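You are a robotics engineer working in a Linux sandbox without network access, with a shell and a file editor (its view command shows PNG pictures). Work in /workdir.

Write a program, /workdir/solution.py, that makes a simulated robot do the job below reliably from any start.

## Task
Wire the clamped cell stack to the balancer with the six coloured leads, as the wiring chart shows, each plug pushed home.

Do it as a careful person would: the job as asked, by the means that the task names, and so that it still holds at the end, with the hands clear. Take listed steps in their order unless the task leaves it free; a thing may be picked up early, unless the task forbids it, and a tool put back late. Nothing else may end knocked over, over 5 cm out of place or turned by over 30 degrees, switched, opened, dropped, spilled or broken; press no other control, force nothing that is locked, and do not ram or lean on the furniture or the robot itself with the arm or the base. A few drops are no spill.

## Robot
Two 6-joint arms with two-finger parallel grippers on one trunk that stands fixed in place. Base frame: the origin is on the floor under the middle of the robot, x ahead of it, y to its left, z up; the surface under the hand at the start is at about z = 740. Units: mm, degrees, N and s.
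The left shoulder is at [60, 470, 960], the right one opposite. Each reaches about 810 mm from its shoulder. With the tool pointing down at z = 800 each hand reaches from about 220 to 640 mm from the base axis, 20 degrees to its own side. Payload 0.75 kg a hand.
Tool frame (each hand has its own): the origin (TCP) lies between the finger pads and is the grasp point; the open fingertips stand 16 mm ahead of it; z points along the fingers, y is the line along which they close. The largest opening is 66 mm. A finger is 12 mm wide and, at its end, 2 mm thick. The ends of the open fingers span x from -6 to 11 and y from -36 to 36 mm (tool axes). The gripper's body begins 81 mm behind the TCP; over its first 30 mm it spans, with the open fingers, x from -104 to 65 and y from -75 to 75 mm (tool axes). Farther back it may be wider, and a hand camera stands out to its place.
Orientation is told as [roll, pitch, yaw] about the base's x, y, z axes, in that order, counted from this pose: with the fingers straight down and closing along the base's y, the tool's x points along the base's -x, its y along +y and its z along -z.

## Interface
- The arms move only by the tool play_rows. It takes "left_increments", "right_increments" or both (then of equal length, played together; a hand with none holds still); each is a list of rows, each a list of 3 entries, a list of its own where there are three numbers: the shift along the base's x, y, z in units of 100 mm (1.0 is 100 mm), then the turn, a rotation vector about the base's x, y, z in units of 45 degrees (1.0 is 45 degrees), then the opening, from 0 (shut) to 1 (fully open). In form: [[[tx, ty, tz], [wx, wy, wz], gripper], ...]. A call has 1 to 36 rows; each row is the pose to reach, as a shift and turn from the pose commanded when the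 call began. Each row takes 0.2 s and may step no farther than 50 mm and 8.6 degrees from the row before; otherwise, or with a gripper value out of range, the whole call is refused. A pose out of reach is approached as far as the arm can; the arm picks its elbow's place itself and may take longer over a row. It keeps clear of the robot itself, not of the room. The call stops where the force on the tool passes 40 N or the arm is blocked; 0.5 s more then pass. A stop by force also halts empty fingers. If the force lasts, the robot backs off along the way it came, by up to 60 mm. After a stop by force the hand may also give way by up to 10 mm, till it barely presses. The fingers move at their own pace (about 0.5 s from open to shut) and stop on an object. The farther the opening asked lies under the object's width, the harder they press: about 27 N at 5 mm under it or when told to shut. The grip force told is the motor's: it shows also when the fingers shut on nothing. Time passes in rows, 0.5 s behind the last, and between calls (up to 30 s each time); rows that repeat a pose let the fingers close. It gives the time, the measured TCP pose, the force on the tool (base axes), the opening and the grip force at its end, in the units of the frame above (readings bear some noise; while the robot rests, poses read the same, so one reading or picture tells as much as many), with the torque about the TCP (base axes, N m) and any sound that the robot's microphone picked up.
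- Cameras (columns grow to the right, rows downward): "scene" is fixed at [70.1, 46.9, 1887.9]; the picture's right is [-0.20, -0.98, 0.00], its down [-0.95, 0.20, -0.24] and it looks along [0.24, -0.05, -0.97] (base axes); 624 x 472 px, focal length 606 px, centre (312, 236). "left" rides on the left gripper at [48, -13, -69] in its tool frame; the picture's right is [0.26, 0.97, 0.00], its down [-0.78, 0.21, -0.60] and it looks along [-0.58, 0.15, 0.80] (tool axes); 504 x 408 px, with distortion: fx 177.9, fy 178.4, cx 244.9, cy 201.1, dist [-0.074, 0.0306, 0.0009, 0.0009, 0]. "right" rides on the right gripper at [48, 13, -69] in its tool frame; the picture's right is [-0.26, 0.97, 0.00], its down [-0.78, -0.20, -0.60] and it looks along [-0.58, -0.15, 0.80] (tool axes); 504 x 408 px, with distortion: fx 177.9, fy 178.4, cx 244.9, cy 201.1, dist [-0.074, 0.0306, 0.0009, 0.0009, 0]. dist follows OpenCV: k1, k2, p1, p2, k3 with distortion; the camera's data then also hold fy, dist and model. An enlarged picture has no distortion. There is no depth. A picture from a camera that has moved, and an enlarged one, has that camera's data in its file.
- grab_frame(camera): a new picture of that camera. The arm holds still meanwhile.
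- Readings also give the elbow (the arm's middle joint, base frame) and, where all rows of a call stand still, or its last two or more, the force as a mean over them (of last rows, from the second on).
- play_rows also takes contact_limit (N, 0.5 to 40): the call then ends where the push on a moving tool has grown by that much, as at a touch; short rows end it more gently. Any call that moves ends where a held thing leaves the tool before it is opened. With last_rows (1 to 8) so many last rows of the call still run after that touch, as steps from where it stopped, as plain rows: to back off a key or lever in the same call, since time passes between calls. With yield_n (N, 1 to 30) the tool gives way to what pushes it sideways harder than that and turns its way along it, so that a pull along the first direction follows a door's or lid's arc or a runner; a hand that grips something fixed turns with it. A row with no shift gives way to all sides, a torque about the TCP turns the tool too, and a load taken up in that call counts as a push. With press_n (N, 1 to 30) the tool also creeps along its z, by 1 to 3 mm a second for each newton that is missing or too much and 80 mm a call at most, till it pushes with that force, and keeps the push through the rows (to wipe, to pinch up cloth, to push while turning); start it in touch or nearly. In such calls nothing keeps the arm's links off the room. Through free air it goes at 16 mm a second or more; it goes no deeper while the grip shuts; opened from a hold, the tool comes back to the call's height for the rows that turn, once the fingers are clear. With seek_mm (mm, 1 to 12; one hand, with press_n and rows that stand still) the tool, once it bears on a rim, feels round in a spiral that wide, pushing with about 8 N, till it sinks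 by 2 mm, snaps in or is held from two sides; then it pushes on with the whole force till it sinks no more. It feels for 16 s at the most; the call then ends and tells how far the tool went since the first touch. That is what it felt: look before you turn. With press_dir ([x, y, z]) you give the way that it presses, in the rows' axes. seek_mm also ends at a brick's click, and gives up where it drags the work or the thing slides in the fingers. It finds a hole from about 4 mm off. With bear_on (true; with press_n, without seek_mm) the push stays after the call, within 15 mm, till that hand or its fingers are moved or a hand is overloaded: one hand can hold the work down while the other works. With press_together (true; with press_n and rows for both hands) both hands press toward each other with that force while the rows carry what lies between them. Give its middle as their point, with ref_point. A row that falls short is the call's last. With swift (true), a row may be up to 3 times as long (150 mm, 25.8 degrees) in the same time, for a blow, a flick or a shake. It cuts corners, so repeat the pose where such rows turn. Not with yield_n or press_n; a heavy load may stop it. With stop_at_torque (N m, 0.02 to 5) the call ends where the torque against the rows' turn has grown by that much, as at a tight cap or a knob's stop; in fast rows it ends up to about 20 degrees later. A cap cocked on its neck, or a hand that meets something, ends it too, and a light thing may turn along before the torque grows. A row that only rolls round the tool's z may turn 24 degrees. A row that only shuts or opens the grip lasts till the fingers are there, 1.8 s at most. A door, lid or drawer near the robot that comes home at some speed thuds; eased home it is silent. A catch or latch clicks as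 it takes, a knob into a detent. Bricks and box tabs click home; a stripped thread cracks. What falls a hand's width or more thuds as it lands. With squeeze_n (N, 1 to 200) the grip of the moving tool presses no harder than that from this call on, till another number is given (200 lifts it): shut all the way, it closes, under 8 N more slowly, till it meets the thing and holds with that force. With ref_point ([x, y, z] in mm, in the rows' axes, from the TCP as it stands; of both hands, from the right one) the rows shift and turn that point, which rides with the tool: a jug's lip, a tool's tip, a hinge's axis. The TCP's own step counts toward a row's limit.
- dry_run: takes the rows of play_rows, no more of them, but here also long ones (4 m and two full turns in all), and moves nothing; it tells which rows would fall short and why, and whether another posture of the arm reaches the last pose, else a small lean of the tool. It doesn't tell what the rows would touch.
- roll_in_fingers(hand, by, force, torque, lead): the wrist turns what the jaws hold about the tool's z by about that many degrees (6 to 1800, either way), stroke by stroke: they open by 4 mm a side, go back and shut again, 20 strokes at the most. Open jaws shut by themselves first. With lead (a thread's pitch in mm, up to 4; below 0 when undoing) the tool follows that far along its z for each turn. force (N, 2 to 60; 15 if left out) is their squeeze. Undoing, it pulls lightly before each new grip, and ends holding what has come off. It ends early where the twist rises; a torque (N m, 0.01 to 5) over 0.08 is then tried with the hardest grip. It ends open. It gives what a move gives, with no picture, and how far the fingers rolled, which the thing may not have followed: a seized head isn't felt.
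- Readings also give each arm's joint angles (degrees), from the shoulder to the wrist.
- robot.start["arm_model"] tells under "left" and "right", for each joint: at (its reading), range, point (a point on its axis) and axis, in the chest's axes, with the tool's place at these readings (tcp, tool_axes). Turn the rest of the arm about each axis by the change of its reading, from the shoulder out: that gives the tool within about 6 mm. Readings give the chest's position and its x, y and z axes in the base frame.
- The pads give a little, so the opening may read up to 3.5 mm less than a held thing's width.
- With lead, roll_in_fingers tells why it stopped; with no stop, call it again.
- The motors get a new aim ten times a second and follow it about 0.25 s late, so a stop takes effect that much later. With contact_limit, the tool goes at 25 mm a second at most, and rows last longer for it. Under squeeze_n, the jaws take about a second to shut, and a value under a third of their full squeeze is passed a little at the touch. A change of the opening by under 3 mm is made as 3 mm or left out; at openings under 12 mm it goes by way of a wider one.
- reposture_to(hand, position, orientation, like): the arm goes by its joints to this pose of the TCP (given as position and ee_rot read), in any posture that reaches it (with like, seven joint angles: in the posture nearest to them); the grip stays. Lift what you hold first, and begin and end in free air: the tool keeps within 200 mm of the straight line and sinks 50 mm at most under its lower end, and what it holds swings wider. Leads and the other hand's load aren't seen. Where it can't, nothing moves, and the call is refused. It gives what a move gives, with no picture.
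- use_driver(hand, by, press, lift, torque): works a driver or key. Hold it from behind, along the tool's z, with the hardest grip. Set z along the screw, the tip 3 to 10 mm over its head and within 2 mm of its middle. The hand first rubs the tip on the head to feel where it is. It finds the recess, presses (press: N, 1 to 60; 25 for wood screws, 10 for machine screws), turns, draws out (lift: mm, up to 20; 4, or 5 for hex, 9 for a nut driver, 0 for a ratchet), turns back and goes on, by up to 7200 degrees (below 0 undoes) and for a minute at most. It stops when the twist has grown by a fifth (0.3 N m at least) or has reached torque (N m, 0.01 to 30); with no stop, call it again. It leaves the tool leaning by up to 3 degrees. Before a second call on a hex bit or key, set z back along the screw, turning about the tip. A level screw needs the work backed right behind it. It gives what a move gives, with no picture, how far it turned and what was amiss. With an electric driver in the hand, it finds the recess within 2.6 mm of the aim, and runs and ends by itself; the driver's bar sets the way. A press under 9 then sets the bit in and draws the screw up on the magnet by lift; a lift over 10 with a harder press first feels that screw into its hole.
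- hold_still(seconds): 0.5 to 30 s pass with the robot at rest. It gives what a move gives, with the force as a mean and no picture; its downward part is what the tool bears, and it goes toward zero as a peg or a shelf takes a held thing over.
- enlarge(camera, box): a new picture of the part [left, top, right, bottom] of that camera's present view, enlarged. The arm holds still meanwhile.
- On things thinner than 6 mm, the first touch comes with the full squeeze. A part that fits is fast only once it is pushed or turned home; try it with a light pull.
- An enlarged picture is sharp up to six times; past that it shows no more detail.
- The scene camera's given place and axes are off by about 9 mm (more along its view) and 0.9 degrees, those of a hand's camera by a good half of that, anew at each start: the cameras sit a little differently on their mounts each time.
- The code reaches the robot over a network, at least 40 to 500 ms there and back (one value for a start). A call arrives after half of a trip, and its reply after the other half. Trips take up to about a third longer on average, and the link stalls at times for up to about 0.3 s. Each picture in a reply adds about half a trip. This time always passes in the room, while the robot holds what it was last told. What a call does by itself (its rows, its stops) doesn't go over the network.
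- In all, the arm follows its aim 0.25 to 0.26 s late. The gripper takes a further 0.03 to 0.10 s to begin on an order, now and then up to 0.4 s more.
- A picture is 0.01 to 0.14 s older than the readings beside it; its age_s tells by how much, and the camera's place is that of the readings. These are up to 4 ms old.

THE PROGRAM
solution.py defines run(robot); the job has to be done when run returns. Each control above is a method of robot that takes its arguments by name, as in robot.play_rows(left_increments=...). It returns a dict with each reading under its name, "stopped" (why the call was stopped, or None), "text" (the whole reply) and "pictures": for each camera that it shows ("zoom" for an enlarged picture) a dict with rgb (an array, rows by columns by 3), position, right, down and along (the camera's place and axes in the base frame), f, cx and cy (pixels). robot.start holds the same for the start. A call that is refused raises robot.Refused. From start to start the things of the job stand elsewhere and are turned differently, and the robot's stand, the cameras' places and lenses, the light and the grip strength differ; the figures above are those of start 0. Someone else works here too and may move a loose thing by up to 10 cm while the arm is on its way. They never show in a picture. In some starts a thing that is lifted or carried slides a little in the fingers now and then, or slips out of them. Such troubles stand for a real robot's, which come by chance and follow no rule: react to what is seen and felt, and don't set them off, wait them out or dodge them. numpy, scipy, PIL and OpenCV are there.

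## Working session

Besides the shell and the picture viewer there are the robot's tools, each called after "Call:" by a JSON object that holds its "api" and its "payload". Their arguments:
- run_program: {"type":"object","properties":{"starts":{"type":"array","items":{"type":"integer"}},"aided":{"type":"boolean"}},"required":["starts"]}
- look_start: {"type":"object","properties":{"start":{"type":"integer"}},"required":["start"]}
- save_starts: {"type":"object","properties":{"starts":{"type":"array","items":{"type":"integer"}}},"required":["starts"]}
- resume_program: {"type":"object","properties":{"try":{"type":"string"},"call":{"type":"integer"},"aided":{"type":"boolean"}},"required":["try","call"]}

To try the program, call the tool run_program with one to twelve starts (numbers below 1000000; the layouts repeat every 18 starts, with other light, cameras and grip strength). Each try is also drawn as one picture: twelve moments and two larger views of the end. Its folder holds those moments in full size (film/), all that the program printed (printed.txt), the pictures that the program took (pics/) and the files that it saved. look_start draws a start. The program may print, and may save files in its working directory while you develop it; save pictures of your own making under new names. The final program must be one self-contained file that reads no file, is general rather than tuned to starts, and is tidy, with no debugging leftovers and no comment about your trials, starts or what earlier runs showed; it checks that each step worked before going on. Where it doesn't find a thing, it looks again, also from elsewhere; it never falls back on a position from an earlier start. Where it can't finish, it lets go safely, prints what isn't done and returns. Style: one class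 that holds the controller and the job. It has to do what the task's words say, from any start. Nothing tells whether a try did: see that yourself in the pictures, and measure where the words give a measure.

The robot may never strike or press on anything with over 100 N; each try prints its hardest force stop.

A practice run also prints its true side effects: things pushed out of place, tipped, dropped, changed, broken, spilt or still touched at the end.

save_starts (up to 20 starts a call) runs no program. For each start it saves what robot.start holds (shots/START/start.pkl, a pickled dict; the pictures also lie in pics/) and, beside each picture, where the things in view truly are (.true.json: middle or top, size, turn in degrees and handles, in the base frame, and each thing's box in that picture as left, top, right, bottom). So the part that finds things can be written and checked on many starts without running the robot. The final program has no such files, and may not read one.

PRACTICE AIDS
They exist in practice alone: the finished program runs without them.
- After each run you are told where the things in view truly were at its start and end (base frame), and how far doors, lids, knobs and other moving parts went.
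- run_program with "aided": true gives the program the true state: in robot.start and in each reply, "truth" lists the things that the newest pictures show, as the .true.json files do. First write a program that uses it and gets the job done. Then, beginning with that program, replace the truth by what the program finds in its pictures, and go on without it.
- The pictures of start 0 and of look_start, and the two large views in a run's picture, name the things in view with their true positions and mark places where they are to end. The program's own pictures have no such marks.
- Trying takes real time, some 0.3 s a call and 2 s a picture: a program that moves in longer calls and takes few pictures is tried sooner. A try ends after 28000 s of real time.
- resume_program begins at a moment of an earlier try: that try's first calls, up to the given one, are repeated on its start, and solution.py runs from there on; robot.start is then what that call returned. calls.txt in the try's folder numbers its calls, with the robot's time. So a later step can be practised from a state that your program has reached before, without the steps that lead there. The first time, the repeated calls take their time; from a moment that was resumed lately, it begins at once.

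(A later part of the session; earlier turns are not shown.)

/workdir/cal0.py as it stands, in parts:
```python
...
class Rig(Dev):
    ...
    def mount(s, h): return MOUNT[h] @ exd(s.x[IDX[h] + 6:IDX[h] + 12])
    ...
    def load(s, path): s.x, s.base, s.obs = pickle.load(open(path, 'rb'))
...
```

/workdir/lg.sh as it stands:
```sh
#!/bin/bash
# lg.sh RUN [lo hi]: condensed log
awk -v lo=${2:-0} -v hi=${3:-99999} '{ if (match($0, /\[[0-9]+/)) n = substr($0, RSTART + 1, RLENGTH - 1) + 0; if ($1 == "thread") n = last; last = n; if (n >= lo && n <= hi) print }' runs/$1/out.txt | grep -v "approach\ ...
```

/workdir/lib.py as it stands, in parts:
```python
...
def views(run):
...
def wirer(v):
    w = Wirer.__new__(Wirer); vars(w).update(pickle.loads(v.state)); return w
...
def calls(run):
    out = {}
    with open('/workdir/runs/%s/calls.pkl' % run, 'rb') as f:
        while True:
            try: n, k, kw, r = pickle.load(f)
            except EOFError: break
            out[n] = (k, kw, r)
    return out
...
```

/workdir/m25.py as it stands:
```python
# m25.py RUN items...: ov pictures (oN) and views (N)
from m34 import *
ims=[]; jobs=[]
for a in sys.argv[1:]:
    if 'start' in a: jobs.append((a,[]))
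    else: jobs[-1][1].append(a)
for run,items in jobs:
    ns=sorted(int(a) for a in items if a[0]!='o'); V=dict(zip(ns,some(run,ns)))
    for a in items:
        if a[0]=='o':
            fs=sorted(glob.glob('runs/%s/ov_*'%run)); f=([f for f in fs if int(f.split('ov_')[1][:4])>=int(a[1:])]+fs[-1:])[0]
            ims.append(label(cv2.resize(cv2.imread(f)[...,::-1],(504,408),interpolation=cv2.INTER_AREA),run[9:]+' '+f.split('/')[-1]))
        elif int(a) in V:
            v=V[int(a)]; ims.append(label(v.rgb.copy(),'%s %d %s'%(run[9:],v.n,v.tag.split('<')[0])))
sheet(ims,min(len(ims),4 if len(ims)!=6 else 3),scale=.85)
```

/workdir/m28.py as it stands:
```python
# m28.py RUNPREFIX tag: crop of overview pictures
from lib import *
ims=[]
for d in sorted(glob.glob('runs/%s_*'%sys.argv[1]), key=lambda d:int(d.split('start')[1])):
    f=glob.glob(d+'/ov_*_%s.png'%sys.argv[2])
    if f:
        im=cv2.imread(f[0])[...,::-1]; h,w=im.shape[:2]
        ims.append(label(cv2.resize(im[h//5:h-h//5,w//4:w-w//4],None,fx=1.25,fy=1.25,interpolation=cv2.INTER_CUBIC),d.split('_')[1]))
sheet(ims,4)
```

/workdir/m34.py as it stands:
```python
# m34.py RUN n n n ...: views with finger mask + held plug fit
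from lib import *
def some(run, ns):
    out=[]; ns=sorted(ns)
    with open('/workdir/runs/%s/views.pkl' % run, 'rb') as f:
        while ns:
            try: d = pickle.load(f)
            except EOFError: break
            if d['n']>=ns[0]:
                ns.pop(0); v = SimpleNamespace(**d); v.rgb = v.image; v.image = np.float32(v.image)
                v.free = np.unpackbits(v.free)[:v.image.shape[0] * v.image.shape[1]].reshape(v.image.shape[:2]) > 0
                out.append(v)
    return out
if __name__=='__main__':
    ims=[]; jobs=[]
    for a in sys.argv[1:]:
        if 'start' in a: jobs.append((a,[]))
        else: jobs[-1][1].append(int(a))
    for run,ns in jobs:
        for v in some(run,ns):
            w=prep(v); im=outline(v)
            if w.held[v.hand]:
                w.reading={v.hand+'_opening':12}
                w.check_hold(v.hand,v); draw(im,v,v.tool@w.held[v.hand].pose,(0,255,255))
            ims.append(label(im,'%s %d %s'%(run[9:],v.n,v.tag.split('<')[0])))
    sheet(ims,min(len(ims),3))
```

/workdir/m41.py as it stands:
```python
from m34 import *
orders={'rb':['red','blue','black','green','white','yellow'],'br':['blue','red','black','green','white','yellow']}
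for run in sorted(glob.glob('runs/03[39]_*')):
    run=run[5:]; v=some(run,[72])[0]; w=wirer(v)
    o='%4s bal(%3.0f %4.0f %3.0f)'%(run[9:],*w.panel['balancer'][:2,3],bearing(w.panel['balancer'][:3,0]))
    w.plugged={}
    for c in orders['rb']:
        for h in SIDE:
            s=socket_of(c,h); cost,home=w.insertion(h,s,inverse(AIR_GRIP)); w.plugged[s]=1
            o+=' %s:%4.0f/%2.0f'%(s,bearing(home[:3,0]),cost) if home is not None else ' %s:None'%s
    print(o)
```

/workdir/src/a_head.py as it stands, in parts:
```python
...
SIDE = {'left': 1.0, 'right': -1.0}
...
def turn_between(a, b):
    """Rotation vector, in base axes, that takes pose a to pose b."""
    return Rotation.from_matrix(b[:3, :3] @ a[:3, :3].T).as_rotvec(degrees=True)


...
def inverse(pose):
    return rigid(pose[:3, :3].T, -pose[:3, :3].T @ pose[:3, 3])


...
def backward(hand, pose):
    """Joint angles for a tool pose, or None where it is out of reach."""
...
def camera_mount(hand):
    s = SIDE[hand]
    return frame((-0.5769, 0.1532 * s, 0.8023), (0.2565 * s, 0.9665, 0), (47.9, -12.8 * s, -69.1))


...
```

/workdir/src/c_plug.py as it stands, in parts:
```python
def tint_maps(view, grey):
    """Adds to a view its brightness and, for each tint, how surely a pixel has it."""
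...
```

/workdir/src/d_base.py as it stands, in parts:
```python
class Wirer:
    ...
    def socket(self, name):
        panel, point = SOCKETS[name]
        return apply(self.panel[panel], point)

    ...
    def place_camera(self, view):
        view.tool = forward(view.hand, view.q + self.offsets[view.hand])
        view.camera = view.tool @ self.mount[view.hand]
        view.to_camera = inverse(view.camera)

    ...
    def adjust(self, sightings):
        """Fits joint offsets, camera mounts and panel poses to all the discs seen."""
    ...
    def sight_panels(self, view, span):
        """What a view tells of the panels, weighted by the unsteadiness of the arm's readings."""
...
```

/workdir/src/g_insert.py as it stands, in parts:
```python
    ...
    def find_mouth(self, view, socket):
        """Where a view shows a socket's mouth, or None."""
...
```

View /workdir/tmp/b.png

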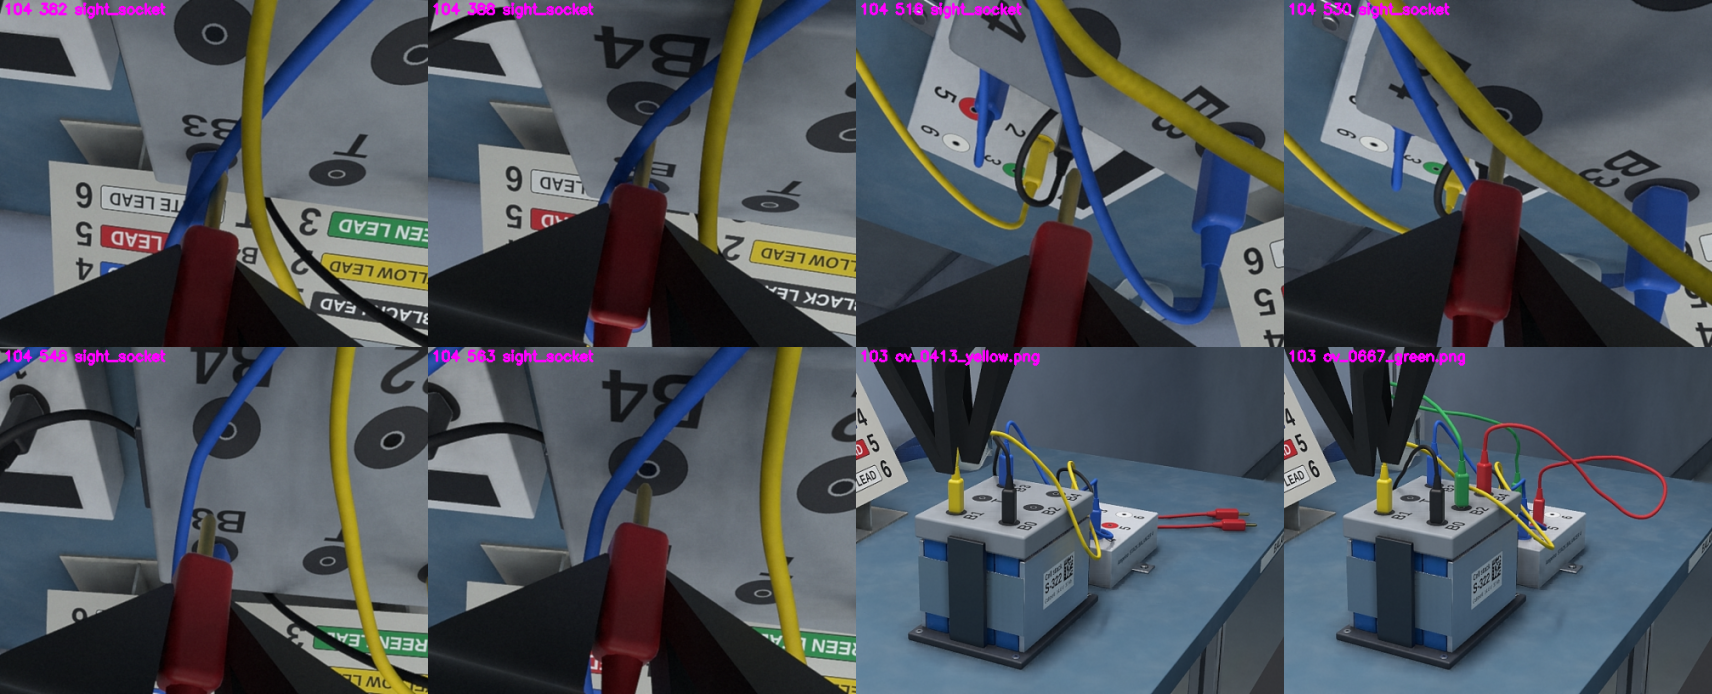

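```bash
cd /workdir; python3 m41.py 2>&1 | cut -c1-200
```

```text
  10 bal(482 -263   0) B4: 120/ 5 5: -45/ 5 B3: 120/ 7 4: 180/ 9 B0:  90/ 6 1: -75/ 6 B2: 165/ 6 3: -75/ 6 T: 120/13 6: -75/ 5 B1: 105/ 6 2: -90/24
  12 bal(435 -116   0) B4:-165/ 6 5: -45/ 6 B3:  90/ 6 4: 180/ 7 B0:  45/ 5 1: -75/ 7 B2:-165/ 6 3: -60/ 6 T:  75/ 6 6: -75/ 6 B1:  60/ 6 2: -90/25
  14 bal(435 -217  -1) B4:  90/ 6 5: -30/ 5 B3: 105/ 6 4: -15/ 7 B0:-165/ 6 1: -60/ 6 B2: 180/ 6 3: -45/ 5 T:  75/ 6 6: -75/ 6 B1:  90/ 6 2: -30/11
  18 bal(386 -163   0) B4:  60/ 6 5: -15/ 5 B3:  75/ 6 4: -15/ 7 B0:  30/ 5 1: -45/ 6 B2:-165/ 6 3: -30/ 5 T:  60/ 6 6: -75/ 6 B1:  60/ 6 2: -15/ 8
  19 bal(476 -169  -0) B4: 165/ 6 5: -60/ 6 B3: 105/ 6 4: 180/ 8 B0:  75/ 6 1: -75/ 6 B2: 180/ 6 3: -75/ 6 T:  75/ 7 6: -75/ 6 B1:  90/ 6 2: -90/24
  20 bal(435 -213   1) B4:  90/ 6 5: -30/ 5 B3: 105/ 6 4: -15/ 8 B0:-165/ 6 1: -60/ 6 B2: 180/ 6 3: -45/ 5 T:  75/ 6 6: -75/ 6 B1:  90/ 6 2: -30/12
  24 bal(485 -210   1) B4:  90/ 6 5: -60/ 6 B3: 120/ 5 4: 180/ 8 B0:  75/ 6 1: -75/ 6 B2: 165/ 6 3: -75/ 6 T:  90/10 6: -75/ 6 B1:  90/ 6 2: -90/25
  26 bal(434 -162   0) B4:  75/ 6 5: -45/ 6 B3:  90/ 6 4: 180/ 7 B0:  45/ 5 1: -60/ 6 B2:-165/ 6 3: -60/ 6 T:  75/ 6 6: -75/ 6 B1:  75/ 6 2: -30/15
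  29 bal(432 -164   0) B4:  75/ 6 5: -45/ 5 B3:  90/ 6 4: 180/ 7 B0:  45/ 5 1: -60/ 6 B2:-165/ 6 3: -60/ 6 T:  75/ 6 6: -75/ 6 B1:  75/ 6 2: -30/14
  31 bal(476 -168  -0) B4:  90/ 6 5: -60/ 6 B3: 105/ 6 4: 180/ 8 B0:  75/ 6 1: -75/ 6 B2: 180/ 6 3: -75/ 6 T:  75/ 7 6: -75/ 6 B1:  90/ 6 2: -90/24
  33 bal(430 -269  -0) B4: 150/ 6 5: -15/ 4 B3: 120/ 4 4: -15/ 6 B0:  75/ 6 1: -60/ 6 B2: 165/ 6 3: -45/ 5 T:  90/10 6: -75/ 6 B1:  90/ 6 2: -15/ 7
   7 bal(385 -260   1) B4: 150/ 6 5: -15/ 4 B3:  90/ 6 4: -15/ 6 B0:  60/ 6 1: -30/ 5 B2: 165/ 6 3: -30/ 4 T:  75/ 6 6: -75/ 6 B1:  75/ 6 2: -15/ 6
 100 bal(484 -262   0) B4: 120/ 5 5: -45/ 5 B3: 120/ 7 4: 180/ 9 B0:  90/ 6 1: -75/ 6 B2: 165/ 6 3: -75/ 6 T: 120/13 6: -75/ 5 B1: 105/ 6 2: -90/24
 101 bal(431 -162   0) B4:  75/ 6 5: -45/ 5 B3:  90/ 6 4: 180/ 7 B0:  45/ 5 1: -60/ 6 B2:-165/ 6 3: -60/ 6 T:  75/ 6 6: -75/ 6 B1:  75/ 6 2: -30/14
 102 bal(434 -114   0) B4:-165/ 6 5: -45/ 6 B3:  90/ 6 4: 180/ 7 B0:  45/ 5 1: -75/ 7 B2:-165/ 6 3: -60/ 6 T:  75/ 6 6: -75/ 6 B1:  60/ 6 2: -90/25
 103 bal(478 -166  -0) B4:  90/ 6 5: -60/ 6 B3: 105/ 6 4: 180/ 8 B0:  75/ 6 1: -75/ 7 B2: 180/ 6 3: -75/ 6 T:  75/ 7 6: -75/ 6 B1:  90/ 6 2: -90/24
 104 bal(435 -217  -1) B4:  90/ 6 5: -30/ 5 B3: 105/ 6 4: -15/ 7 B0:-165/ 6 1: -60/ 6 B2: 180/ 6 3: -45/ 5 T:  75/ 6 6: -75/ 6 B1:  90/ 6 2: -30/11
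 105 bal(430 -267  -0) B4: 150/ 6 5: -15/ 4 B3: 120/ 5 4: -15/ 6 B0:  75/ 6 1: -60/ 6 B2: 165/ 6 3: -45/ 5 T:  90/10 6: -75/ 6 B1:  90/ 6 2: -15/ 8
 106 bal(432 -264   0) B4: 150/ 6 5: -15/ 5 B3: 120/ 5 4: -15/ 6 B0:  75/ 6 1: -60/ 6 B2: 165/ 6 3: -45/ 5 T:  75/10 6: -75/ 6 B1:  90/ 6 2: -15/ 8
 107 bal(436 -217  -0) B4:  90/ 6 5: -30/ 5 B3: 105/ 6 4: -15/ 7 B0:-165/ 6 1: -60/ 6 B2: 180/ 6 3: -45/ 5 T:  75/ 6 6: -75/ 6 B1:  90/ 6 2: -30/12
 108 bal(388 -163   0) B4:  60/ 6 5: -15/ 5 B3:  75/ 6 4: -15/ 7 B0:  30/ 5 1: -45/ 6 B2:-165/ 6 3: -30/ 5 T:  60/ 6 6: -75/ 6 B1:  60/ 6 2: -15/ 8
 109 bal(476 -167  -0) B4:  90/ 6 5: -60/ 6 B3: 105/ 6 4: 180/ 8 B0:  75/ 6 1: -75/ 6 B2: 180/ 6 3: -75/ 6 T:  75/ 7 6: -75/ 6 B1:  90/ 6 2: -90/24
 110 bal(436 -210   1) B4:  90/ 6 5: -30/ 5 B3: 105/ 6 4: -15/ 8 B0:-165/ 6 1: -60/ 6 B2: 180/ 6 3: -45/ 5 T:  75/ 6 6: -75/ 6 B1:  90/ 6 2: -30/12
 111 bal(431 -113  -0) B4:-165/ 6 5: -45/ 6 B3:  90/ 6 4: 180/ 7 B0:  45/ 5 1: -75/ 7 B2:-165/ 6 3: -60/ 6 T:  75/ 6 6: -75/ 6 B1:  60/ 6 2: -90/25
```

```bash
cd /workdir; python3 m28.py 039 blue
```

```text
(no output)
```

View /workdir/tmp/a.png

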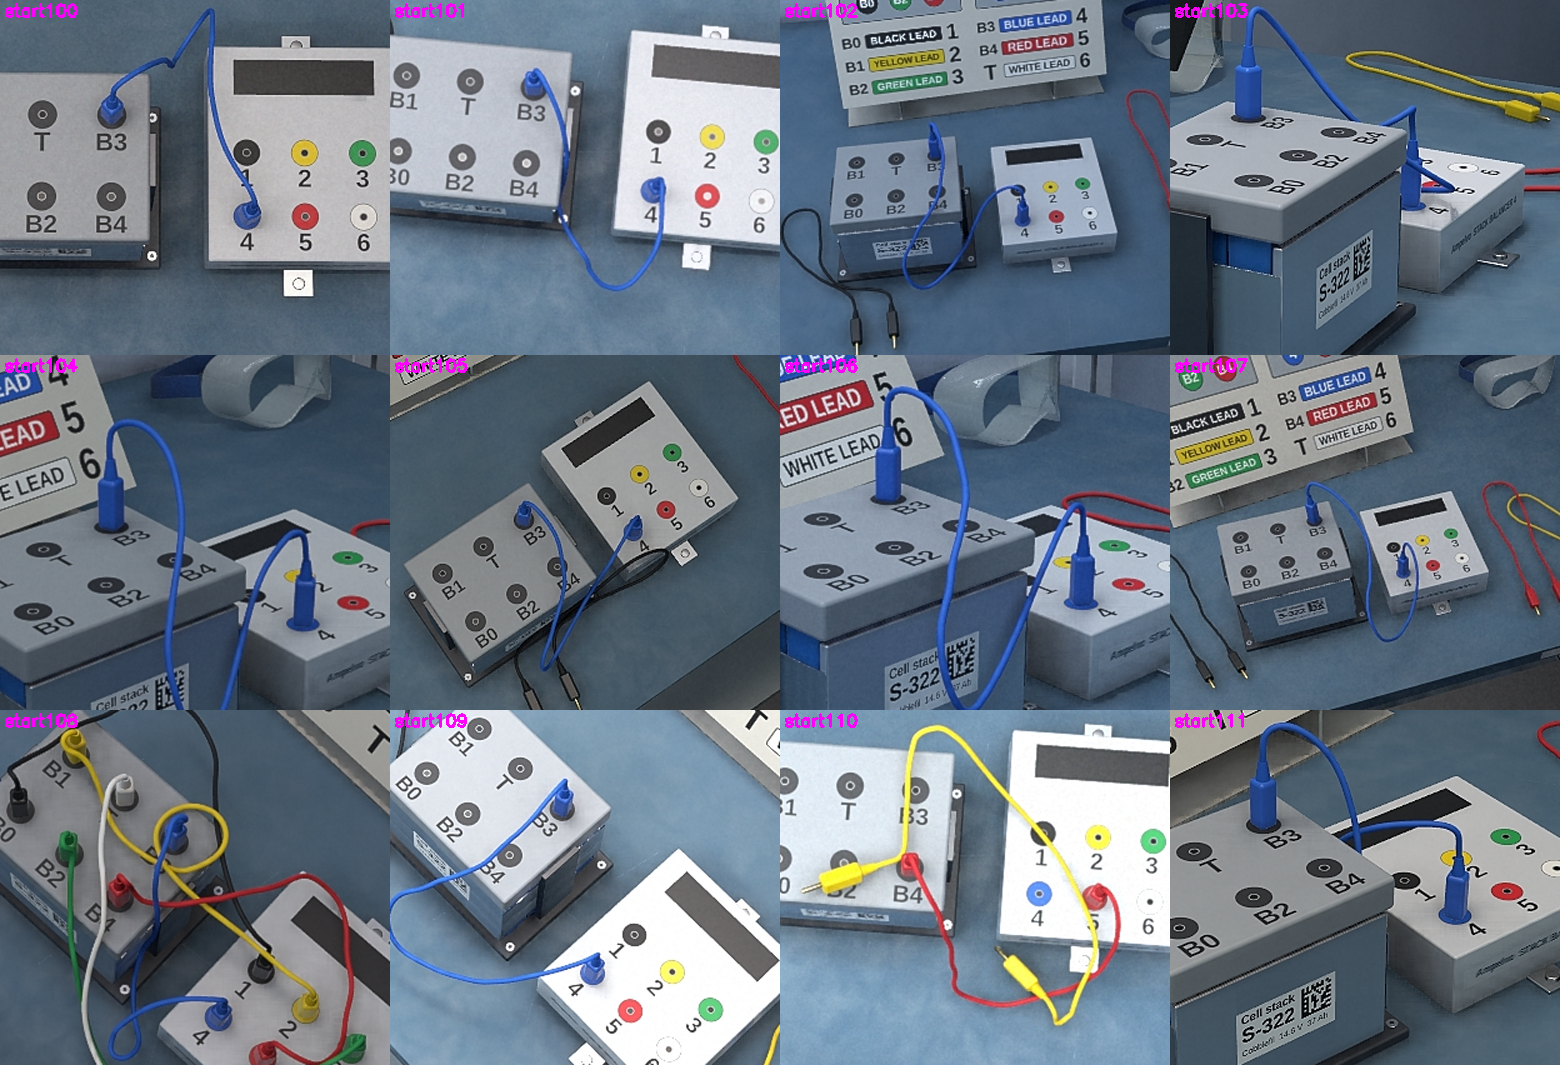

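```bash
cd /workdir; for r in runs/039_* runs/033_*; do python3 - "$r" <<'E'
import sys,pickle,re,collections
r=sys.argv[1]; c=collections.Counter(); first={}
with open(r+'/calls.pkl','rb') as f:
    while True:
        try: n,k,kw,x=pickle.load(f)
        except EOFError: break
        s=x.get('stopped')
        if s:
            key=re.sub(r'[\d.]+','#',s)[:170]; c[key]+=1; first.setdefault(key,[]).append(n)
for k,v in c.items(): print(r[5:],v,first[k][:6],k)
E
done
```

```text
039_start103 1 [680] stopped in row # (left hand): the force on the tool passed its limit at # N (the readings are from after the stop); the commanded pose is now the measured one
039_start103 5 [862, 966, 977, 1030, 1094] stopped in row # (right hand): the arm was blocked (hand on something outside); the commanded pose is now the measured one
039_start103 13 [872, 904, 913, 922, 931, 986] stopped in row # (right hand): the force on the tool passed its limit at # N (the readings are from after the stop); the commanded pose is now the measured one
039_start105 4 [680, 682, 684, 727] stopped in row # (left hand): the force on the tool passed its limit at # N (the readings are from after the stop); the commanded pose is now the measured one
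039_start106 2 [361, 381] stopped in row # (right hand): the force on the tool passed its limit at # N (the readings are from after the stop); the commanded pose is now the measured one
039_start107 6 [920, 932, 988, 1000, 1037, 1203] stopped in row # (left hand): the arm was blocked (hand on something outside); the commanded pose is now the measured one
039_start107 6 [1049, 1105, 1119, 1155, 1167, 1214] stopped in row # (left hand): the force on the tool passed its limit at # N (the readings are from after the stop); the commanded pose is now the measured one
039_start108 62 [111, 1019, 1059, 1062, 1065, 1067] stopped in row # (left hand): the force on the tool passed its limit at # N (the readings are from after the stop); the commanded pose is now the measured one
039_start108 1 [1171] stopped in row # (right hand): the force on the tool passed its limit at # N (the readings are from after the stop) (hand on the other arm); the commanded pose is now the
039_start108 1 [3164] stopped in row # (left hand): the arm was blocked; the commanded pose is now the measured one
039_start109 2 [1901, 2468] stopped in row # (left hand): the force on the tool passed its limit at # N (the readings are from after the stop); the commanded pose is now the measured one
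039_start109 2 [2292, 2993] stopped in row # (left hand): the force on the tool changed by as much as was asked; the commanded pose now lies on the row's line, as far along as the tool got
039_start109 2 [5194, 5203] stopped in row # (right hand): the force on the tool passed its limit at # N (the readings are from after the stop); the commanded pose is now the measured one
039_start110 7 [1306, 4925, 5423, 5652, 6977, 7025] stopped in row # (left hand): the held thing left the tool; the commanded pose is now the measured one
039_start110 4 [1693, 1942, 3608, 6428] stopped in row # (left hand): the force on the tool changed by as much as was asked; the commanded pose now lies on the row's line, as far along as the tool got
039_start110 3 [1834, 1875, 4804] stopped in row # (right hand): the held thing left the tool; the commanded pose is now the measured one
039_start110 1 [1900] stopped in row # (right hand): the arm was blocked; the commanded pose is now the measured one
039_start110 55 [3626, 4944, 4947, 4949, 4952, 4965] stopped in row # (left hand): the force on the tool passed its limit at # N (the readings are from after the stop); the commanded pose is now the measured one
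039_start110 1 [6971] stopped in row # (left hand): the arm was blocked; the commanded pose is now the measured one
033_start10 1 [778] stopped in row # (right hand): the force on the tool passed its limit at # N (the readings are from after the stop); the commanded pose is now the measured one
033_start14 1 [661] stopped in row # (left hand): the held thing left the tool; the commanded pose is now the measured one
033_start14 1 [958] stopped in row # (left hand): the force on the tool passed its limit at # N (the readings are from after the stop); the commanded pose is now the measured one
033_start18 2 [608, 870] stopped in row # (right hand): the force on the tool passed its limit at # N (the readings are from after the stop); the commanded pose is now the measured one
033_start18 2 [716, 1077] stopped in row # (left hand): the force on the tool passed its limit at # N (the readings are from after the stop); the commanded pose is now the measured one
033_start18 2 [721, 956] stopped in row # (right hand): the held thing left the tool; the commanded pose is now the measured one
033_start18 1 [951] stopped in row # (left hand): the held thing left the tool; the commanded pose is now the measured one
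033_start19 1 [593] stopped in row # (left hand): the arm was blocked; the commanded pose is now the measured one
033_start20 1 [743] stopped in row # (right hand): the force on the tool passed its limit at # N (the readings are from after the stop); the commanded pose is now the measured one
033_start26 4 [620, 685, 688, 902] stopped in row # (right hand): the force on the tool passed its limit at # N (the readings are from after the stop); the commanded pose is now the measured one
033_start26 1 [741] stopped in row # (left hand): the force on the tool changed by as much as was asked; the commanded pose now lies on the row's line, as far along as the tool got
033_start26 1 [1014] stopped in row # (right hand): the held thing left the tool; the commanded pose is now the measured one
033_start26 1 [1019] stopped in row # (right hand): the force on the tool changed by as much as was asked; the commanded pose now lies on the row's line, as far along as the tool got
033_start29 1 [884] stopped in row # (right hand): the force on the tool passed its limit at # N (the readings are from after the stop); the commanded pose is now the measured one
033_start31 1 [804] stopped in row # (right hand): the force on the tool passed its limit at # N (the readings are from after the stop); the commanded pose is now the measured one
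```

```bash
cd /workdir; for s in 103 107 108 110; do echo == $s; grep STOP runs/039_start$s/out.txt | sed -E 's/.*\[([0-9]+)\].*limit at ([0-9.]+) N.*/\1:\2/; s/.*\[([0-9]+)\] STOP.*/\1:-/' | tr '\n' ' '; echo; done; W=140 ./lg.sh 039_start108 1005 1075; python3 m25.py 039_start108 o1019 o1059 o1062 o1067
```

```text
== 103
680:42 862:- 872:40 904:40 913:40 922:40 931:40 966:- 977:- 986:40 995:40 1030:- 1039:40 1094:- 1104:40 1138:40 1146:40 1155:40 1163:40 
== 107
920:- 932:- 988:- 1000:- 1037:- 1049:40 1105:40 1119:40 1155:40 1167:40 1203:- 1214:40 
== 108
111:40 1019:40 1059:103 1062:103 1065:90 1067:105 1069:95 1073:98 1077:132 1081:140 1084:136 1086:112 1088:103 1090:99 1092:115 1093:96 1099:121 1100:102 1101:99 1102:116 1103:107 1105:122 1108:104 1111:106 1112:85 1113:101 1114:126 1115:109 1116:127 1117:135 1123:146 1124:131 1127:118 1129:58 1130:122 1131:150 1132:187 1133:90 1141:78 1142:102 1143:102 1144:102 1146:102 1147:102 1148:101 1149:103 1150:73 1151:113 1152:110 1155:91 1157:109 1158:100 1159:104 1160:108 1161:105 1162:95 1163:98 1164:100 1165:99 1171:40 1768:48 2066:40 2993:40 3164:- 
== 110
1306:- 1693:- 1834:- 1875:- 1900:- 1942:- 3608:- 3626:40 4804:- 4925:- 4944:72 4947:93 4949:134 4952:140 4965:128 4967:141 4970:142 5122:45 5123:82 5124:68 5126:81 5128:85 5129:108 5131:96 5134:144 5136:168 5137:166 5140:139 5142:92 5143:96 5144:89 5145:102 5146:75 5147:88 5148:100 5149:93 5151:98 5152:98 5154:127 5156:103 5157:107 5164:104 5166:104 5167:100 5169:98 5172:54 5173:58 5175:86 5178:93 5182:94 5183:105 5185:98 5186:108 5187:132 5188:121 5189:97 5190:102 5191:98 5192:100 5193:100 5194:77 5195:79 5196:103 5267:76 5423:- 5652:- 6428:- 6971:- 6977:- 7025:- 7416:- 
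    [1005] hanging50 [-2. -0.  0.] tilt 6
    [1008] hanging50 [ 1. -0. -1.] tilt 6
[1008-1014] close_on['left'] -> True op 11.8 miss [1.6 0.3 1.9]
[1015-1016] face_cable['left'] -> None 
   [1019] STOP  5 (left hand): FORCE at 40 N 
[1029-1031] sweep['left'] -> None 
[1054-1054] check_hold['left'] -> False lean64.0 corner[-5.   0.2  6.6] yaw1.1 roll-0.5 op11.8
[1022-1055] thread T False az180 q[ 65.  33.  87. -56.  52.  98.] tip [ 5.4  0.7 -4.3] tilt [20.3  0.3] lean64.0 corner[-5.   0.2  6.6] 
[1055-1056] rock['left'] -> None -10 z 48.7
[1055-1056] draw_out['left', 'T'] -> True 
   [1059] STOP  9 (left hand): FORCE at 103 N 
   [1062] STOP  2 (left hand): FORCE at 103 N 
[1058-1064] thread T False az105 q[ 57.  24.  63. -19.  71.  38.] tip [-12.    2.  153.6] tilt [-1.7  1.8] lean58.8 corner[-8.8  0.7  6.9] 
[1064-1064] draw_out['left', 'T'] -> True 
   [1065] STOP  8 (left hand): FORCE at 90 N 
[1022-1066] connect['left'] -> False 
   [1067] STOP  3 (left hand): FORCE at 105 N 
   [1069] STOP  7 (left hand): FORCE at 95 N 
[1066-1072] change_over['left'] -> None 
   [1073] STOP  5 (left hand): FORCE at 98 N 
[1074-1076] back_out['left'] -> None z 350 tool_z [ 0.01 -0.   -1.  ]
```

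View /workdir/tmp/a.png

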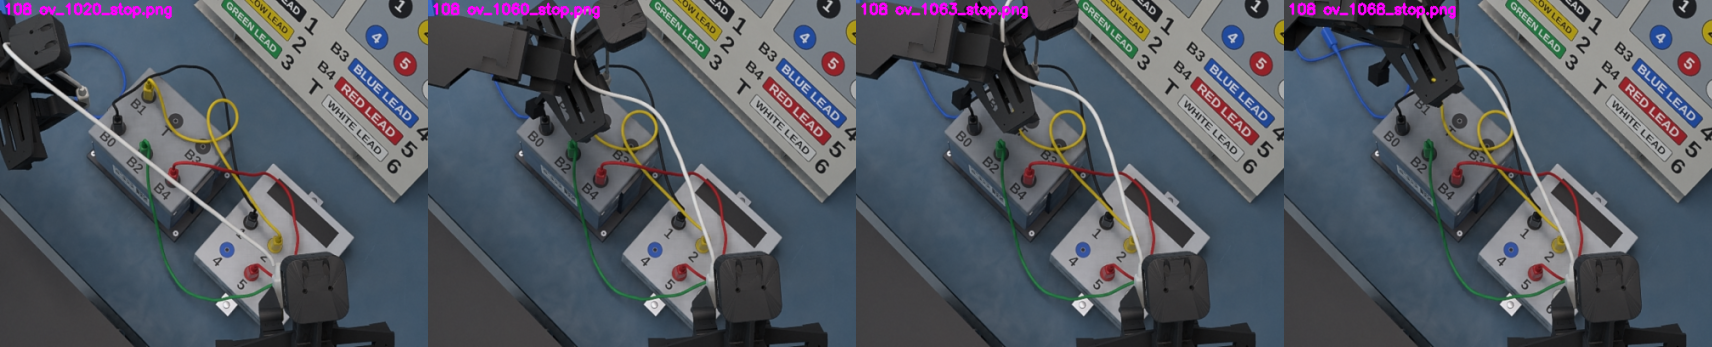

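```bash
cd /workdir; cat > m42.py <<'E'
from lib import *
import collections
R=collections.defaultdict(list)
for run in ['039_start100','039_start102','039_start104','039_start111','039_start103']:
    C=calls(run); D={h:[] for h in SIDE}
    with open('runs/'+run+'/views.pkl','rb') as f:
        for i in range(200):
            try: d=pickle.load(f)
            except EOFError: break
            A=d['tools'][d['hand']]; B=d['tool']
            D[d['hand']].append((A[:3,:3],B[:3,3]-A[:3,3],turn_between(A,B),d['n'],d['tag'].split('<')[0]))
    for h in SIDE:
        M=np.vstack([np.c_[np.eye(3),R_] for R_,*_ in D[h]]); y=np.concatenate([e for _,e,*_ in D[h]])
        x=np.linalg.lstsq(M,y,rcond=None)[0]; res=(y-M@x).reshape(-1,3); rm=np.mean([t for _,_,t,*_ in D[h]],0)
        for r,(_,_,t,n,tag) in zip(res,D[h]): R[tag].append(np.r_[r,t-rm])
for k,v in R.items():
    v=np.array(v); print('%-16s n%3d rms pos %s rot %s max %.2f %.2f'%(k,len(v),np.sqrt((v[:,:3]**2).mean(0)).round(2),np.sqrt((v[:,3:]**2).mean(0)).round(3),np.abs(v[:,:3]).max(),np.abs(v[:,3:]).max()))
# idle-hand reading noise
C=calls('039_start100'); ns=[n for n in range(60,75)]
for n in range(20,34):
    k,kw,r=C[n]
    if 'left_position' in r: print(n,k,r['left_position'],r['left_ee_rot'],r['left_joint angles'])
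E
python3 m42.py
```

```text
calibrate        n140 rms pos [0.3  0.34 0.34] rot [0.1  0.1  0.09] max 1.42 0.38
look_from_above  n151 rms pos [0.35 0.29 0.38] rot [0.1  0.09 0.07] max 1.52 0.34
spot_hanging     n102 rms pos [0.16 0.17 0.17] rot [0.03 0.03 0.03] max 0.58 0.08
take_hanging     n 85 rms pos [0.26 0.21 0.34] rot [0.05 0.06 0.09] max 1.16 0.36
check_hold       n161 rms pos [0.2 0.2 0.3] rot [0.06 0.06 0.05] max 1.32 0.35
sight_socket     n139 rms pos [0.18 0.18 0.26] rot [0.04 0.05 0.05] max 1.48 0.22
aim              n 34 rms pos [0.19 0.26 0.22] rot [0.05 0.05 0.05] max 0.64 0.14
20 play_rows [289.4, 438.5, 1036.2] [-1.2, 0.4, 0.1] [6.7, -23.8, 0.0, 118.1, 1.3, 86.0, 6.7]
22 play_rows [289.4, 438.5, 1036.2] [-1.2, 0.4, 0.1] [6.7, -23.8, 0.0, 118.1, 1.3, 86.0, 6.7]
24 play_rows [289.3, 438.5, 1036.2] [-1.2, 0.4, 0.1] [6.7, -23.8, 0.0, 118.1, 1.3, 86.0, 6.7]
26 play_rows [289.3, 438.5, 1036.2] [-1.2, 0.4, 0.1] [6.7, -23.8, 0.0, 118.2, 1.3, 86.0, 6.7]
28 play_rows [289.3, 438.6, 1036.2] [-1.2, 0.4, 0.1] [6.7, -23.9, 0.0, 118.2, 1.3, 86.0, 6.7]
30 play_rows [289.3, 438.6, 1036.2] [-1.3, 0.4, 0.1] [6.7, -23.9, 0.0, 118.2, 1.3, 86.0, 6.6]
32 play_rows [289.3, 438.6, 1036.2] [-1.3, 0.4, 0.1] [6.7, -23.9, 0.0, 118.2, 1.3, 86.0, 6.6]
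```

```bash
cd /workdir; cp -r src src_bak4; cat > m43.py <<'E'
# recalibrate offline with view.q from the readings; compare the socket errors in later sights
from m34 import *
import re
def load(run,count):
    out=[]
    with open('runs/%s/views.pkl'%run,'rb') as f:
        for i in range(count):
            try: d=pickle.load(f)
            except EOFError: break
            if not any(t in d['tag'] for t in ('calibrate','find_panels','sight_socket')): continue
            v=SimpleNamespace(**d); v.rgb=v.image; v.image=np.float32(v.image)
            v.free=np.unpackbits(v.free)[:v.image.shape[0]*v.image.shape[1]].reshape(v.image.shape[:2])>0
            v.told=v.q; v.read=backward(v.hand,v.tools[v.hand])-wirer(v).offsets[v.hand]; out.append(v)
    return out
for run in sys.argv[1:]:
    V=load(run,150); cal=[v for v in V if 'sight' not in v.tag]; S=[v for v in V if 'sight' in v.tag]
    L=open('runs/%s/out.txt'%run).read()
    names={int(m[1]):m[2] for m in re.finditer(r"-(\d+)\] sight_socket\['\w+', '(\w+)'\]",L)}
    for mode in ('told','read'):
        w=wirer(S[0])
        for v in V: v.q=getattr(v,mode)
        for span in (20,10):
            w.adjust([s for v in cal for s in w.sight_panels(v,span)])
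        E={h:[] for h in SIDE}; H={h:[] for h in SIDE}
        for v in S:
            w.place_camera(v); tint_maps(v,w.grey[v.hand]); m=w.find_mouth(v,names[v.n])
            if m is not None: E[v.hand].append(m-w.socket(names[v.n]))
        print(run[9:],mode,*['%s n%d mean %s sd %s mount %s'%(h[0],len(E[h]),np.mean(E[h],0).round(1),np.std(E[h],0).round(1),(inverse(camera_mount(h))@w.mount[h])[:3,3].round(1)) for h in SIDE if E[h]],'table %.1f'%w.table,flush=True)
E
(python3 m43.py 039_start100 039_start108 039_start104 &  python3 m43.py 039_start110 039_start102 039_start111; wait) 2>&1 | sort
```

```text
100 read l n13 mean [ 1.1 -0.7 -0.4] sd [0.2 0.7 0.4] mount [ 1.6  1.9 -8.9] r n12 mean [0.5 0.4 0.1] sd [0.2 0.3 0.4] mount [-3.3 -3.2  5.4] table 740.9
100 told l n13 mean [ 0.8 -0.3 -0.8] sd [0.2 0.4 0.4] mount [ 1.8  2.2 -9.6] r n12 mean [ 0.4  0.3 -0. ] sd [0.1 0.3 0.3] mount [-3.1 -2.9  5.4] table 740.6
102 read l n11 mean [ 0.4 -0.5 -0.7] sd [0.5 0.9 0.3] mount [-1.1  0.4 -8.9] r n12 mean [-0.1  0.2 -0.4] sd [0.1 0.3 0.5] mount [ 0.8  4.9 -0.8] table 740.3
102 told l n11 mean [ 0.5 -0.5 -0.9] sd [0.5 0.7 0.3] mount [-1.1  0.6 -9. ] r n12 mean [-0.4  0.3 -0.1] sd [0.2 0.4 0.2] mount [ 0.7  5.2 -1.1] table 740.8
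104 read l n15 mean [-0.4 -0.9 -0.4] sd [1.  0.4 0.9] mount [-4.7 -2.9  1.2] r n10 mean [-0.4 -0.  -0.5] sd [0.3 0.3 0.3] mount [  0.3  -3.8 -10. ] table 740.0
104 told l n15 mean [-0.3 -1.  -0.6] sd [0.8 0.4 1. ] mount [-4.7 -3.   1.1] r n10 mean [-0.1 -0.5 -0.6] sd [0.3 0.3 0.3] mount [  0.3  -3.8 -10.2] table 740.5
108 read l n30 mean [ 1.1  0.2 -0.7] sd [0.4 1.  0.5] mount [ -0.5   3.1 -13. ] r n7 mean [0.3 0.5 0. ] sd [0.5 0.6 0.4] mount [ 1.1 -2.4 -2.6] table 740.7
108 told l n30 mean [ 0.8  0.1 -0.8] sd [0.3 0.6 0.4] mount [ -0.8   3.2 -15.7] r n7 mean [ 0.1  0.2 -0.5] sd [0.2 0.4 0.3] mount [ 1.  -2.6 -2.9] table 740.6
110 read l n24 mean [ 0.5 -0.3 -1.1] sd [0.2 0.1 0.2] mount [  0.6  -1.9 -13. ] table 739.6
110 told l n24 mean [ 0.4  0.1 -1.1] sd [0.3 0.3 0.5] mount [  0.5  -1.5 -18.5] table 739.9
111 read l n12 mean [ 0.6  0.  -0.2] sd [0.3 0.4 0.3] mount [  2.3   1.1 -11.2] r n12 mean [0.3 0.1 0.1] sd [0.2 0.3 0.4] mount [-0.1  0.  -5.1] table 740.3
111 told l n12 mean [ 0.4  0.  -0.2] sd [0.3 0.3 0.2] mount [  2.2   1.3 -11.2] r n12 mean [0.4 0.2 0.1] sd [0.2 0.3 0.3] mount [-0.2 -0.1 -5.1] table 740.4
```

```bash
cd /workdir; awk '{ if (match($0, /\[[0-9]+/)) n = substr($0, RSTART + 1, RLENGTH - 1) + 0; if (n>=698 && n<=860) print }' runs/039_start109/out.txt | grep -v "approach\|meeting" | cut -c1-150 | head -70; for s in 100 101 102 103 104 105 106 107 109 111; do echo -n "$s: "; grep -A3 "close_on.*True" runs/039_start$s/out.txt | grep "check_hold" | head -24 | sed -E "s/.*\['(.)[a-z]*'\] -> (.)[a-z]* lean([0-9]+).*corner\[ *(-?[0-9.]+) +(-?[0-9.]+) +(-?[0-9.]+) *\].*/\1\4,\6/" | tr '\n' ' '; echo; done
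```

```text
[698-701] aim[] -> * c30 left op28 lean44 st0 at [-134.  242. -115.] az-179 lit12
[701-707] close_on['left'] -> True op 12.0 miss [0.2 0.  0.2]
[708-709] check_hold['left'] -> True lean45.6 corner[-4.  -0.2  0.5] yaw0.8 roll0.7 op12.0
[709-711] hoist['left'] -> True 
[698-711] fetch['white'] -> True 
[711-712] offer['left'] -> None 
    [719] hanging110 None
    [726] hanging110 [25. -5. -3.] tilt 4
    [729] hanging50 [ 0. -5.  2.] tilt 3
[729-736] close_on['right'] -> True op 12.0 miss [-1.4 -0.3  1.4]
[736-737] check_hold['right'] -> True lean44.1 corner[ 0.7 -0.2  0.6] yaw-0.2 roll-1.7 op12.0
    [741] hanging50 [-0.  0.  0.] tilt 3
[741-752] close_on['right'] -> True op 12.0 miss [0.6 0.9 1.2]
[752-753] check_hold['right'] -> True lean43.4 corner[-1.   0.4  0.4] yaw-0.3 roll0.7 op12.0
    [757] hanging50 [-1. -0.  1.] tilt 2
[757-767] close_on['right'] -> False op 44.9 miss [  1.8   2.2 -47.7]
    [768] hanging50 [-1.  1.  1.] tilt 2
    [771] hanging50 [-3. -3.  3.] tilt 2
[771-779] close_on['right'] -> True op 12.0 miss [ 0.2 -0.5 -0.2]
[779-780] check_hold['right'] -> True lean41.2 corner[-4.   0.1 -3.7] yaw-0.6 roll0.1 op12.0
[780-781] face_cable['right'] -> None 
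[712-781] catch['right'] -> True 
[783-784] check_hold['left'] -> True lean45.4 corner[-4.  -0.2  0.6] yaw-0.7 roll0.5 op12.0
[784-785] check_hold['right'] -> True lean41.1 corner[-0.7  0.9 -5.8] yaw-0.3 roll1.0 op12.0
[785-791] change_over['right'] -> None 
[791-793] offer['left'] -> None 
    [800] hanging110 None
    [807] hanging110 [ 33. -12.  14.] tilt 6
    [810] hanging50 [ 1. -0.  0.] tilt 7
[810-816] close_on['right'] -> True op 11.8 miss [-2.5  0.4 -0.3]
[816-817] check_hold['right'] -> True lean40.2 corner[-0.9  0.  -2.2] yaw-1.2 roll-0.2 op11.8
    [821] hanging50 [ 1.  4. -0.] tilt 7
[821-832] close_on['right'] -> True op 11.8 miss [ 0.2 -0.1  1.6]
[832-833] check_hold['right'] -> True lean41.8 corner[0.1 0.3 2. ] yaw-0.6 roll2.3 op11.8
    [837] hanging50 [-1.  1.  1.] tilt 7
[837-844] close_on['right'] -> True op 11.8 miss [-2.9  0.9  0.9]
[844-845] check_hold['right'] -> True lean40.9 corner[ 1.2 -0.1  1.3] yaw-1.0 roll-0.9 op11.8
    [849] hanging50 [-1.  1.  1.] tilt 7
[849-855] close_on['right'] -> True op 12.0 miss [-1.1 -0.5  1.2]
[855-856] check_hold['right'] -> True lean40.1 corner[-1.7  0.   0.3] yaw-1.3 roll0.0 op12.0
    [860] hanging50 [0. 0. 1.] tilt 7
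[860-866] close_on['right'] -> True op 11.8 miss [-1.9 -0.   0.1]
[793-985] catch['right'] -> False 
[698-1647] wire['white'] -> None 
DONE white 1648 t 2970.5 []
100: r-7.4,1.5 l-9.6,0.8 l-9.6,1.6 l-9.5,-0.1 [207-208] check_hold['left'] -> True lean-21.5 corner[-4.9  0.3  2. ] yaw0.5 roll2.1 op11.8 r-8.7,0.1 l-11.9,0. r-4.4,0.3 l-8.1,-0.7 l-9.6,0.4 r-5.5,-1.2 l-10.1,1.1 l-8.4,1.8 r-8.5,-2.3 l-1.6,0.4 r-1.1,0.3 r0.9,1.8 r-3.3,-0.2 
101: [88-89] check_hold['right'] -> True lean-42.3 corner[-5.4  0.5  2.7] yaw-0.8 roll-2.4 op12.0 l-9.,-0.4 r-8.,-0.8 l-5.1,4. r-9.3,2.4 l-8.8,1.1 r-3.4,3.5 l-12.1,0.4 r-6.,3.2 l-10.,0. l-6.4,1.9 r-9.7,-2.1 l-4.7,1.2 r-9.7,-0.7 l-4.3,-0.7 
102: r-6.7,2.3 l-1.2,0.9 l-6.,2.2 l-6.1,4.6 r-9.5,-0.9 l-12.3,2.7 r-4.2,1.5 l-10.1,1.5 r-5.2,2.2 l-6.7,1.1 l-6.4,2. r-7.9,0.2 l-3.7,-0.8 r-8.8,-2.1 
103: r-8.,-4.1 l-13.8,0.6 r-15.,-2. l-5.5,1.4 r-10.6,-1.6 [292-293] check_hold['right'] -> True lean-0.2 corner[-5.5  0.1 -3.9] yaw0.7 roll-0.5 op11.9 l-4.6,-2.3 l-11.1,-0.4 r-9.9,0.7 r-6.,0.9 l-3.8,3.3 l-6.9,-4.2 r-15.9,-0.3 l-9.6,-0.3 l-2.5,12.1 r-5.5,-2.4 l-6.6,-1.2 
104: r-7.3,2.8 l-10.4,1.4 l-4.1,-1.5 r-12.3,-1.6 r-4.,-0.8 l-7.5,-0.3 r-5.8,0.7 l-7.4,3.9 l-9.8,1.8 l-4.9,0.4 r-10.,-0.2 l-5.7,-2.6 l-5.4,-4.9 r-9.3,0.4 l-4.6,-0.1 
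105: r-5.2,0.3 l-9.1,-1.3 [175-176] check_hold['right'] -> True lean-25.9 corner[ -3.   -0.1 -14.2] yaw-0.5 roll1.2 op12.2 l-9.8,0.2 r-10.8,0.7 r-3.2,-0.7 l-9.7,0.2 r-4.,-0.9 l-9.7,1.2 l-6.9,-3.2 l-13.7,-0.9 l-16.8,-2. l-8.8,0.8 l-9.9,0.9 l-10.5,1.1 l-5.4,-5.8 r1.2,1.3 r-10.1,-1.3 l-5.6,-1.3 l-5.,0.3 r-4.8,0.9 
106: r-5.4,1.5 l-9.8,-0.6 l-6.8,2.2 r-7.9,-0.7 r-4.6,0.8 l-8.9,0.7 [413-414] check_hold['left'] -> True lean-1.2 corner[-7.7  0.4 -4.2] yaw-0.7 roll0.1 op11.8 r4.,1. r-8.5,-1.9 l-10.,1.6 l-3.6,0.4 r-4.4,-1.5 l-7.6,0.3 l-9.5,-0. 
107: r-8.1,-2.5 l-7.3,-0.8 r-10.4,-1.4 l-6.5,1.1 r-6.8,1.8 r-5.3,0.5 l-9.2,-0.1 r-5.3,1.2 l-8.1,-1.1 l-5.5,-1.3 r-10.9,-0.6 l-3.2,-0.8 l-2.6,-0.3 l-4.6,0.4 l-1.4,-0.4 r-9.9,0.8 
109: r-7.7,-4.2 l-9.7,-0.2 r-9.7,-1. [210-211] check_hold['left'] -> True lean-0.7 corner[-6.   0.4  2.8] yaw-0.5 roll-0.3 op12.0 r-9.7,-0.3 r-4.5,0.2 l3.1,2.3 l5.1,4.4 l-10.8,0.3 r-4.2,-0. l-4.1,-0.4 r-4.9,1.3 l-8.6,1.6 l-7.3,2.4 r-8.2,-1.6 l-4.,0.5 r0.7,0.6 r-1.,0.4 r-4.,-3.7 r-0.9,-2.2 r0.1,2. r1.2,1.3 r-1.7,0.3 r0.6,0.1 
111: r-6.1,2.8 l-9.5,0.3 [170-171] check_hold['left'] -> True lean-0.6 corner[-4.7  0.1  3.1] yaw0.8 roll-1.7 op12.1 r-7.8,1.3 l-10.9,5.9 l-9.2,2.4 r-5.6,1.8 l-8.,-0.1 r-6.2,3.2 l-8.2,-0.4 l-7.,2.3 r-7.,1.7 l-4.8,1.8 r-8.5,-0. 
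```

```bash
cd /workdir; W=160 ./lg.sh 039_start106 346 404; python3 m25.py 039_start106 350 354 372 o361
```

```text
[346-353] aim[] -> None None
[353-356] aim[] -> * c101 right op19 lean0 st-3 at [ -55. -428. -116.] az-174 lit147
   [361] STOP  2 (right hand): FORCE at 42 N 
[356-363] close_on['right'] -> False op 18.9 miss [  2.8  -0.9 -63.6]
[363-366] aim[] -> None None
[366-370] aim[] -> None None
[370-376] aim[] -> * c128 right op19 lean0 st3 at [ -56. -428. -116.] az-174 lit208
   [381] STOP  2 (right hand): FORCE at 48 N 
[376-383] close_on['right'] -> False op 18.9 miss [ -3.8  -0.8 -64.6]
[383-392] aim[] -> None None
[392-395] aim[] -> None None
[395-399] aim[] -> None None
[346-399] fetch['red'] -> False 
[346-401] wire['red'] -> None 
DONE red 402 t 741.0 []
[402-405] aim[] -> * c49 left op28 lean0 st-3 at [  10.  340. -118.] az164 lit6
[402-416] fetch['green'] -> True 
[402-577] wire['green'] -> None 
DONE green 578 t 1062.2 ['B2', '3']
```

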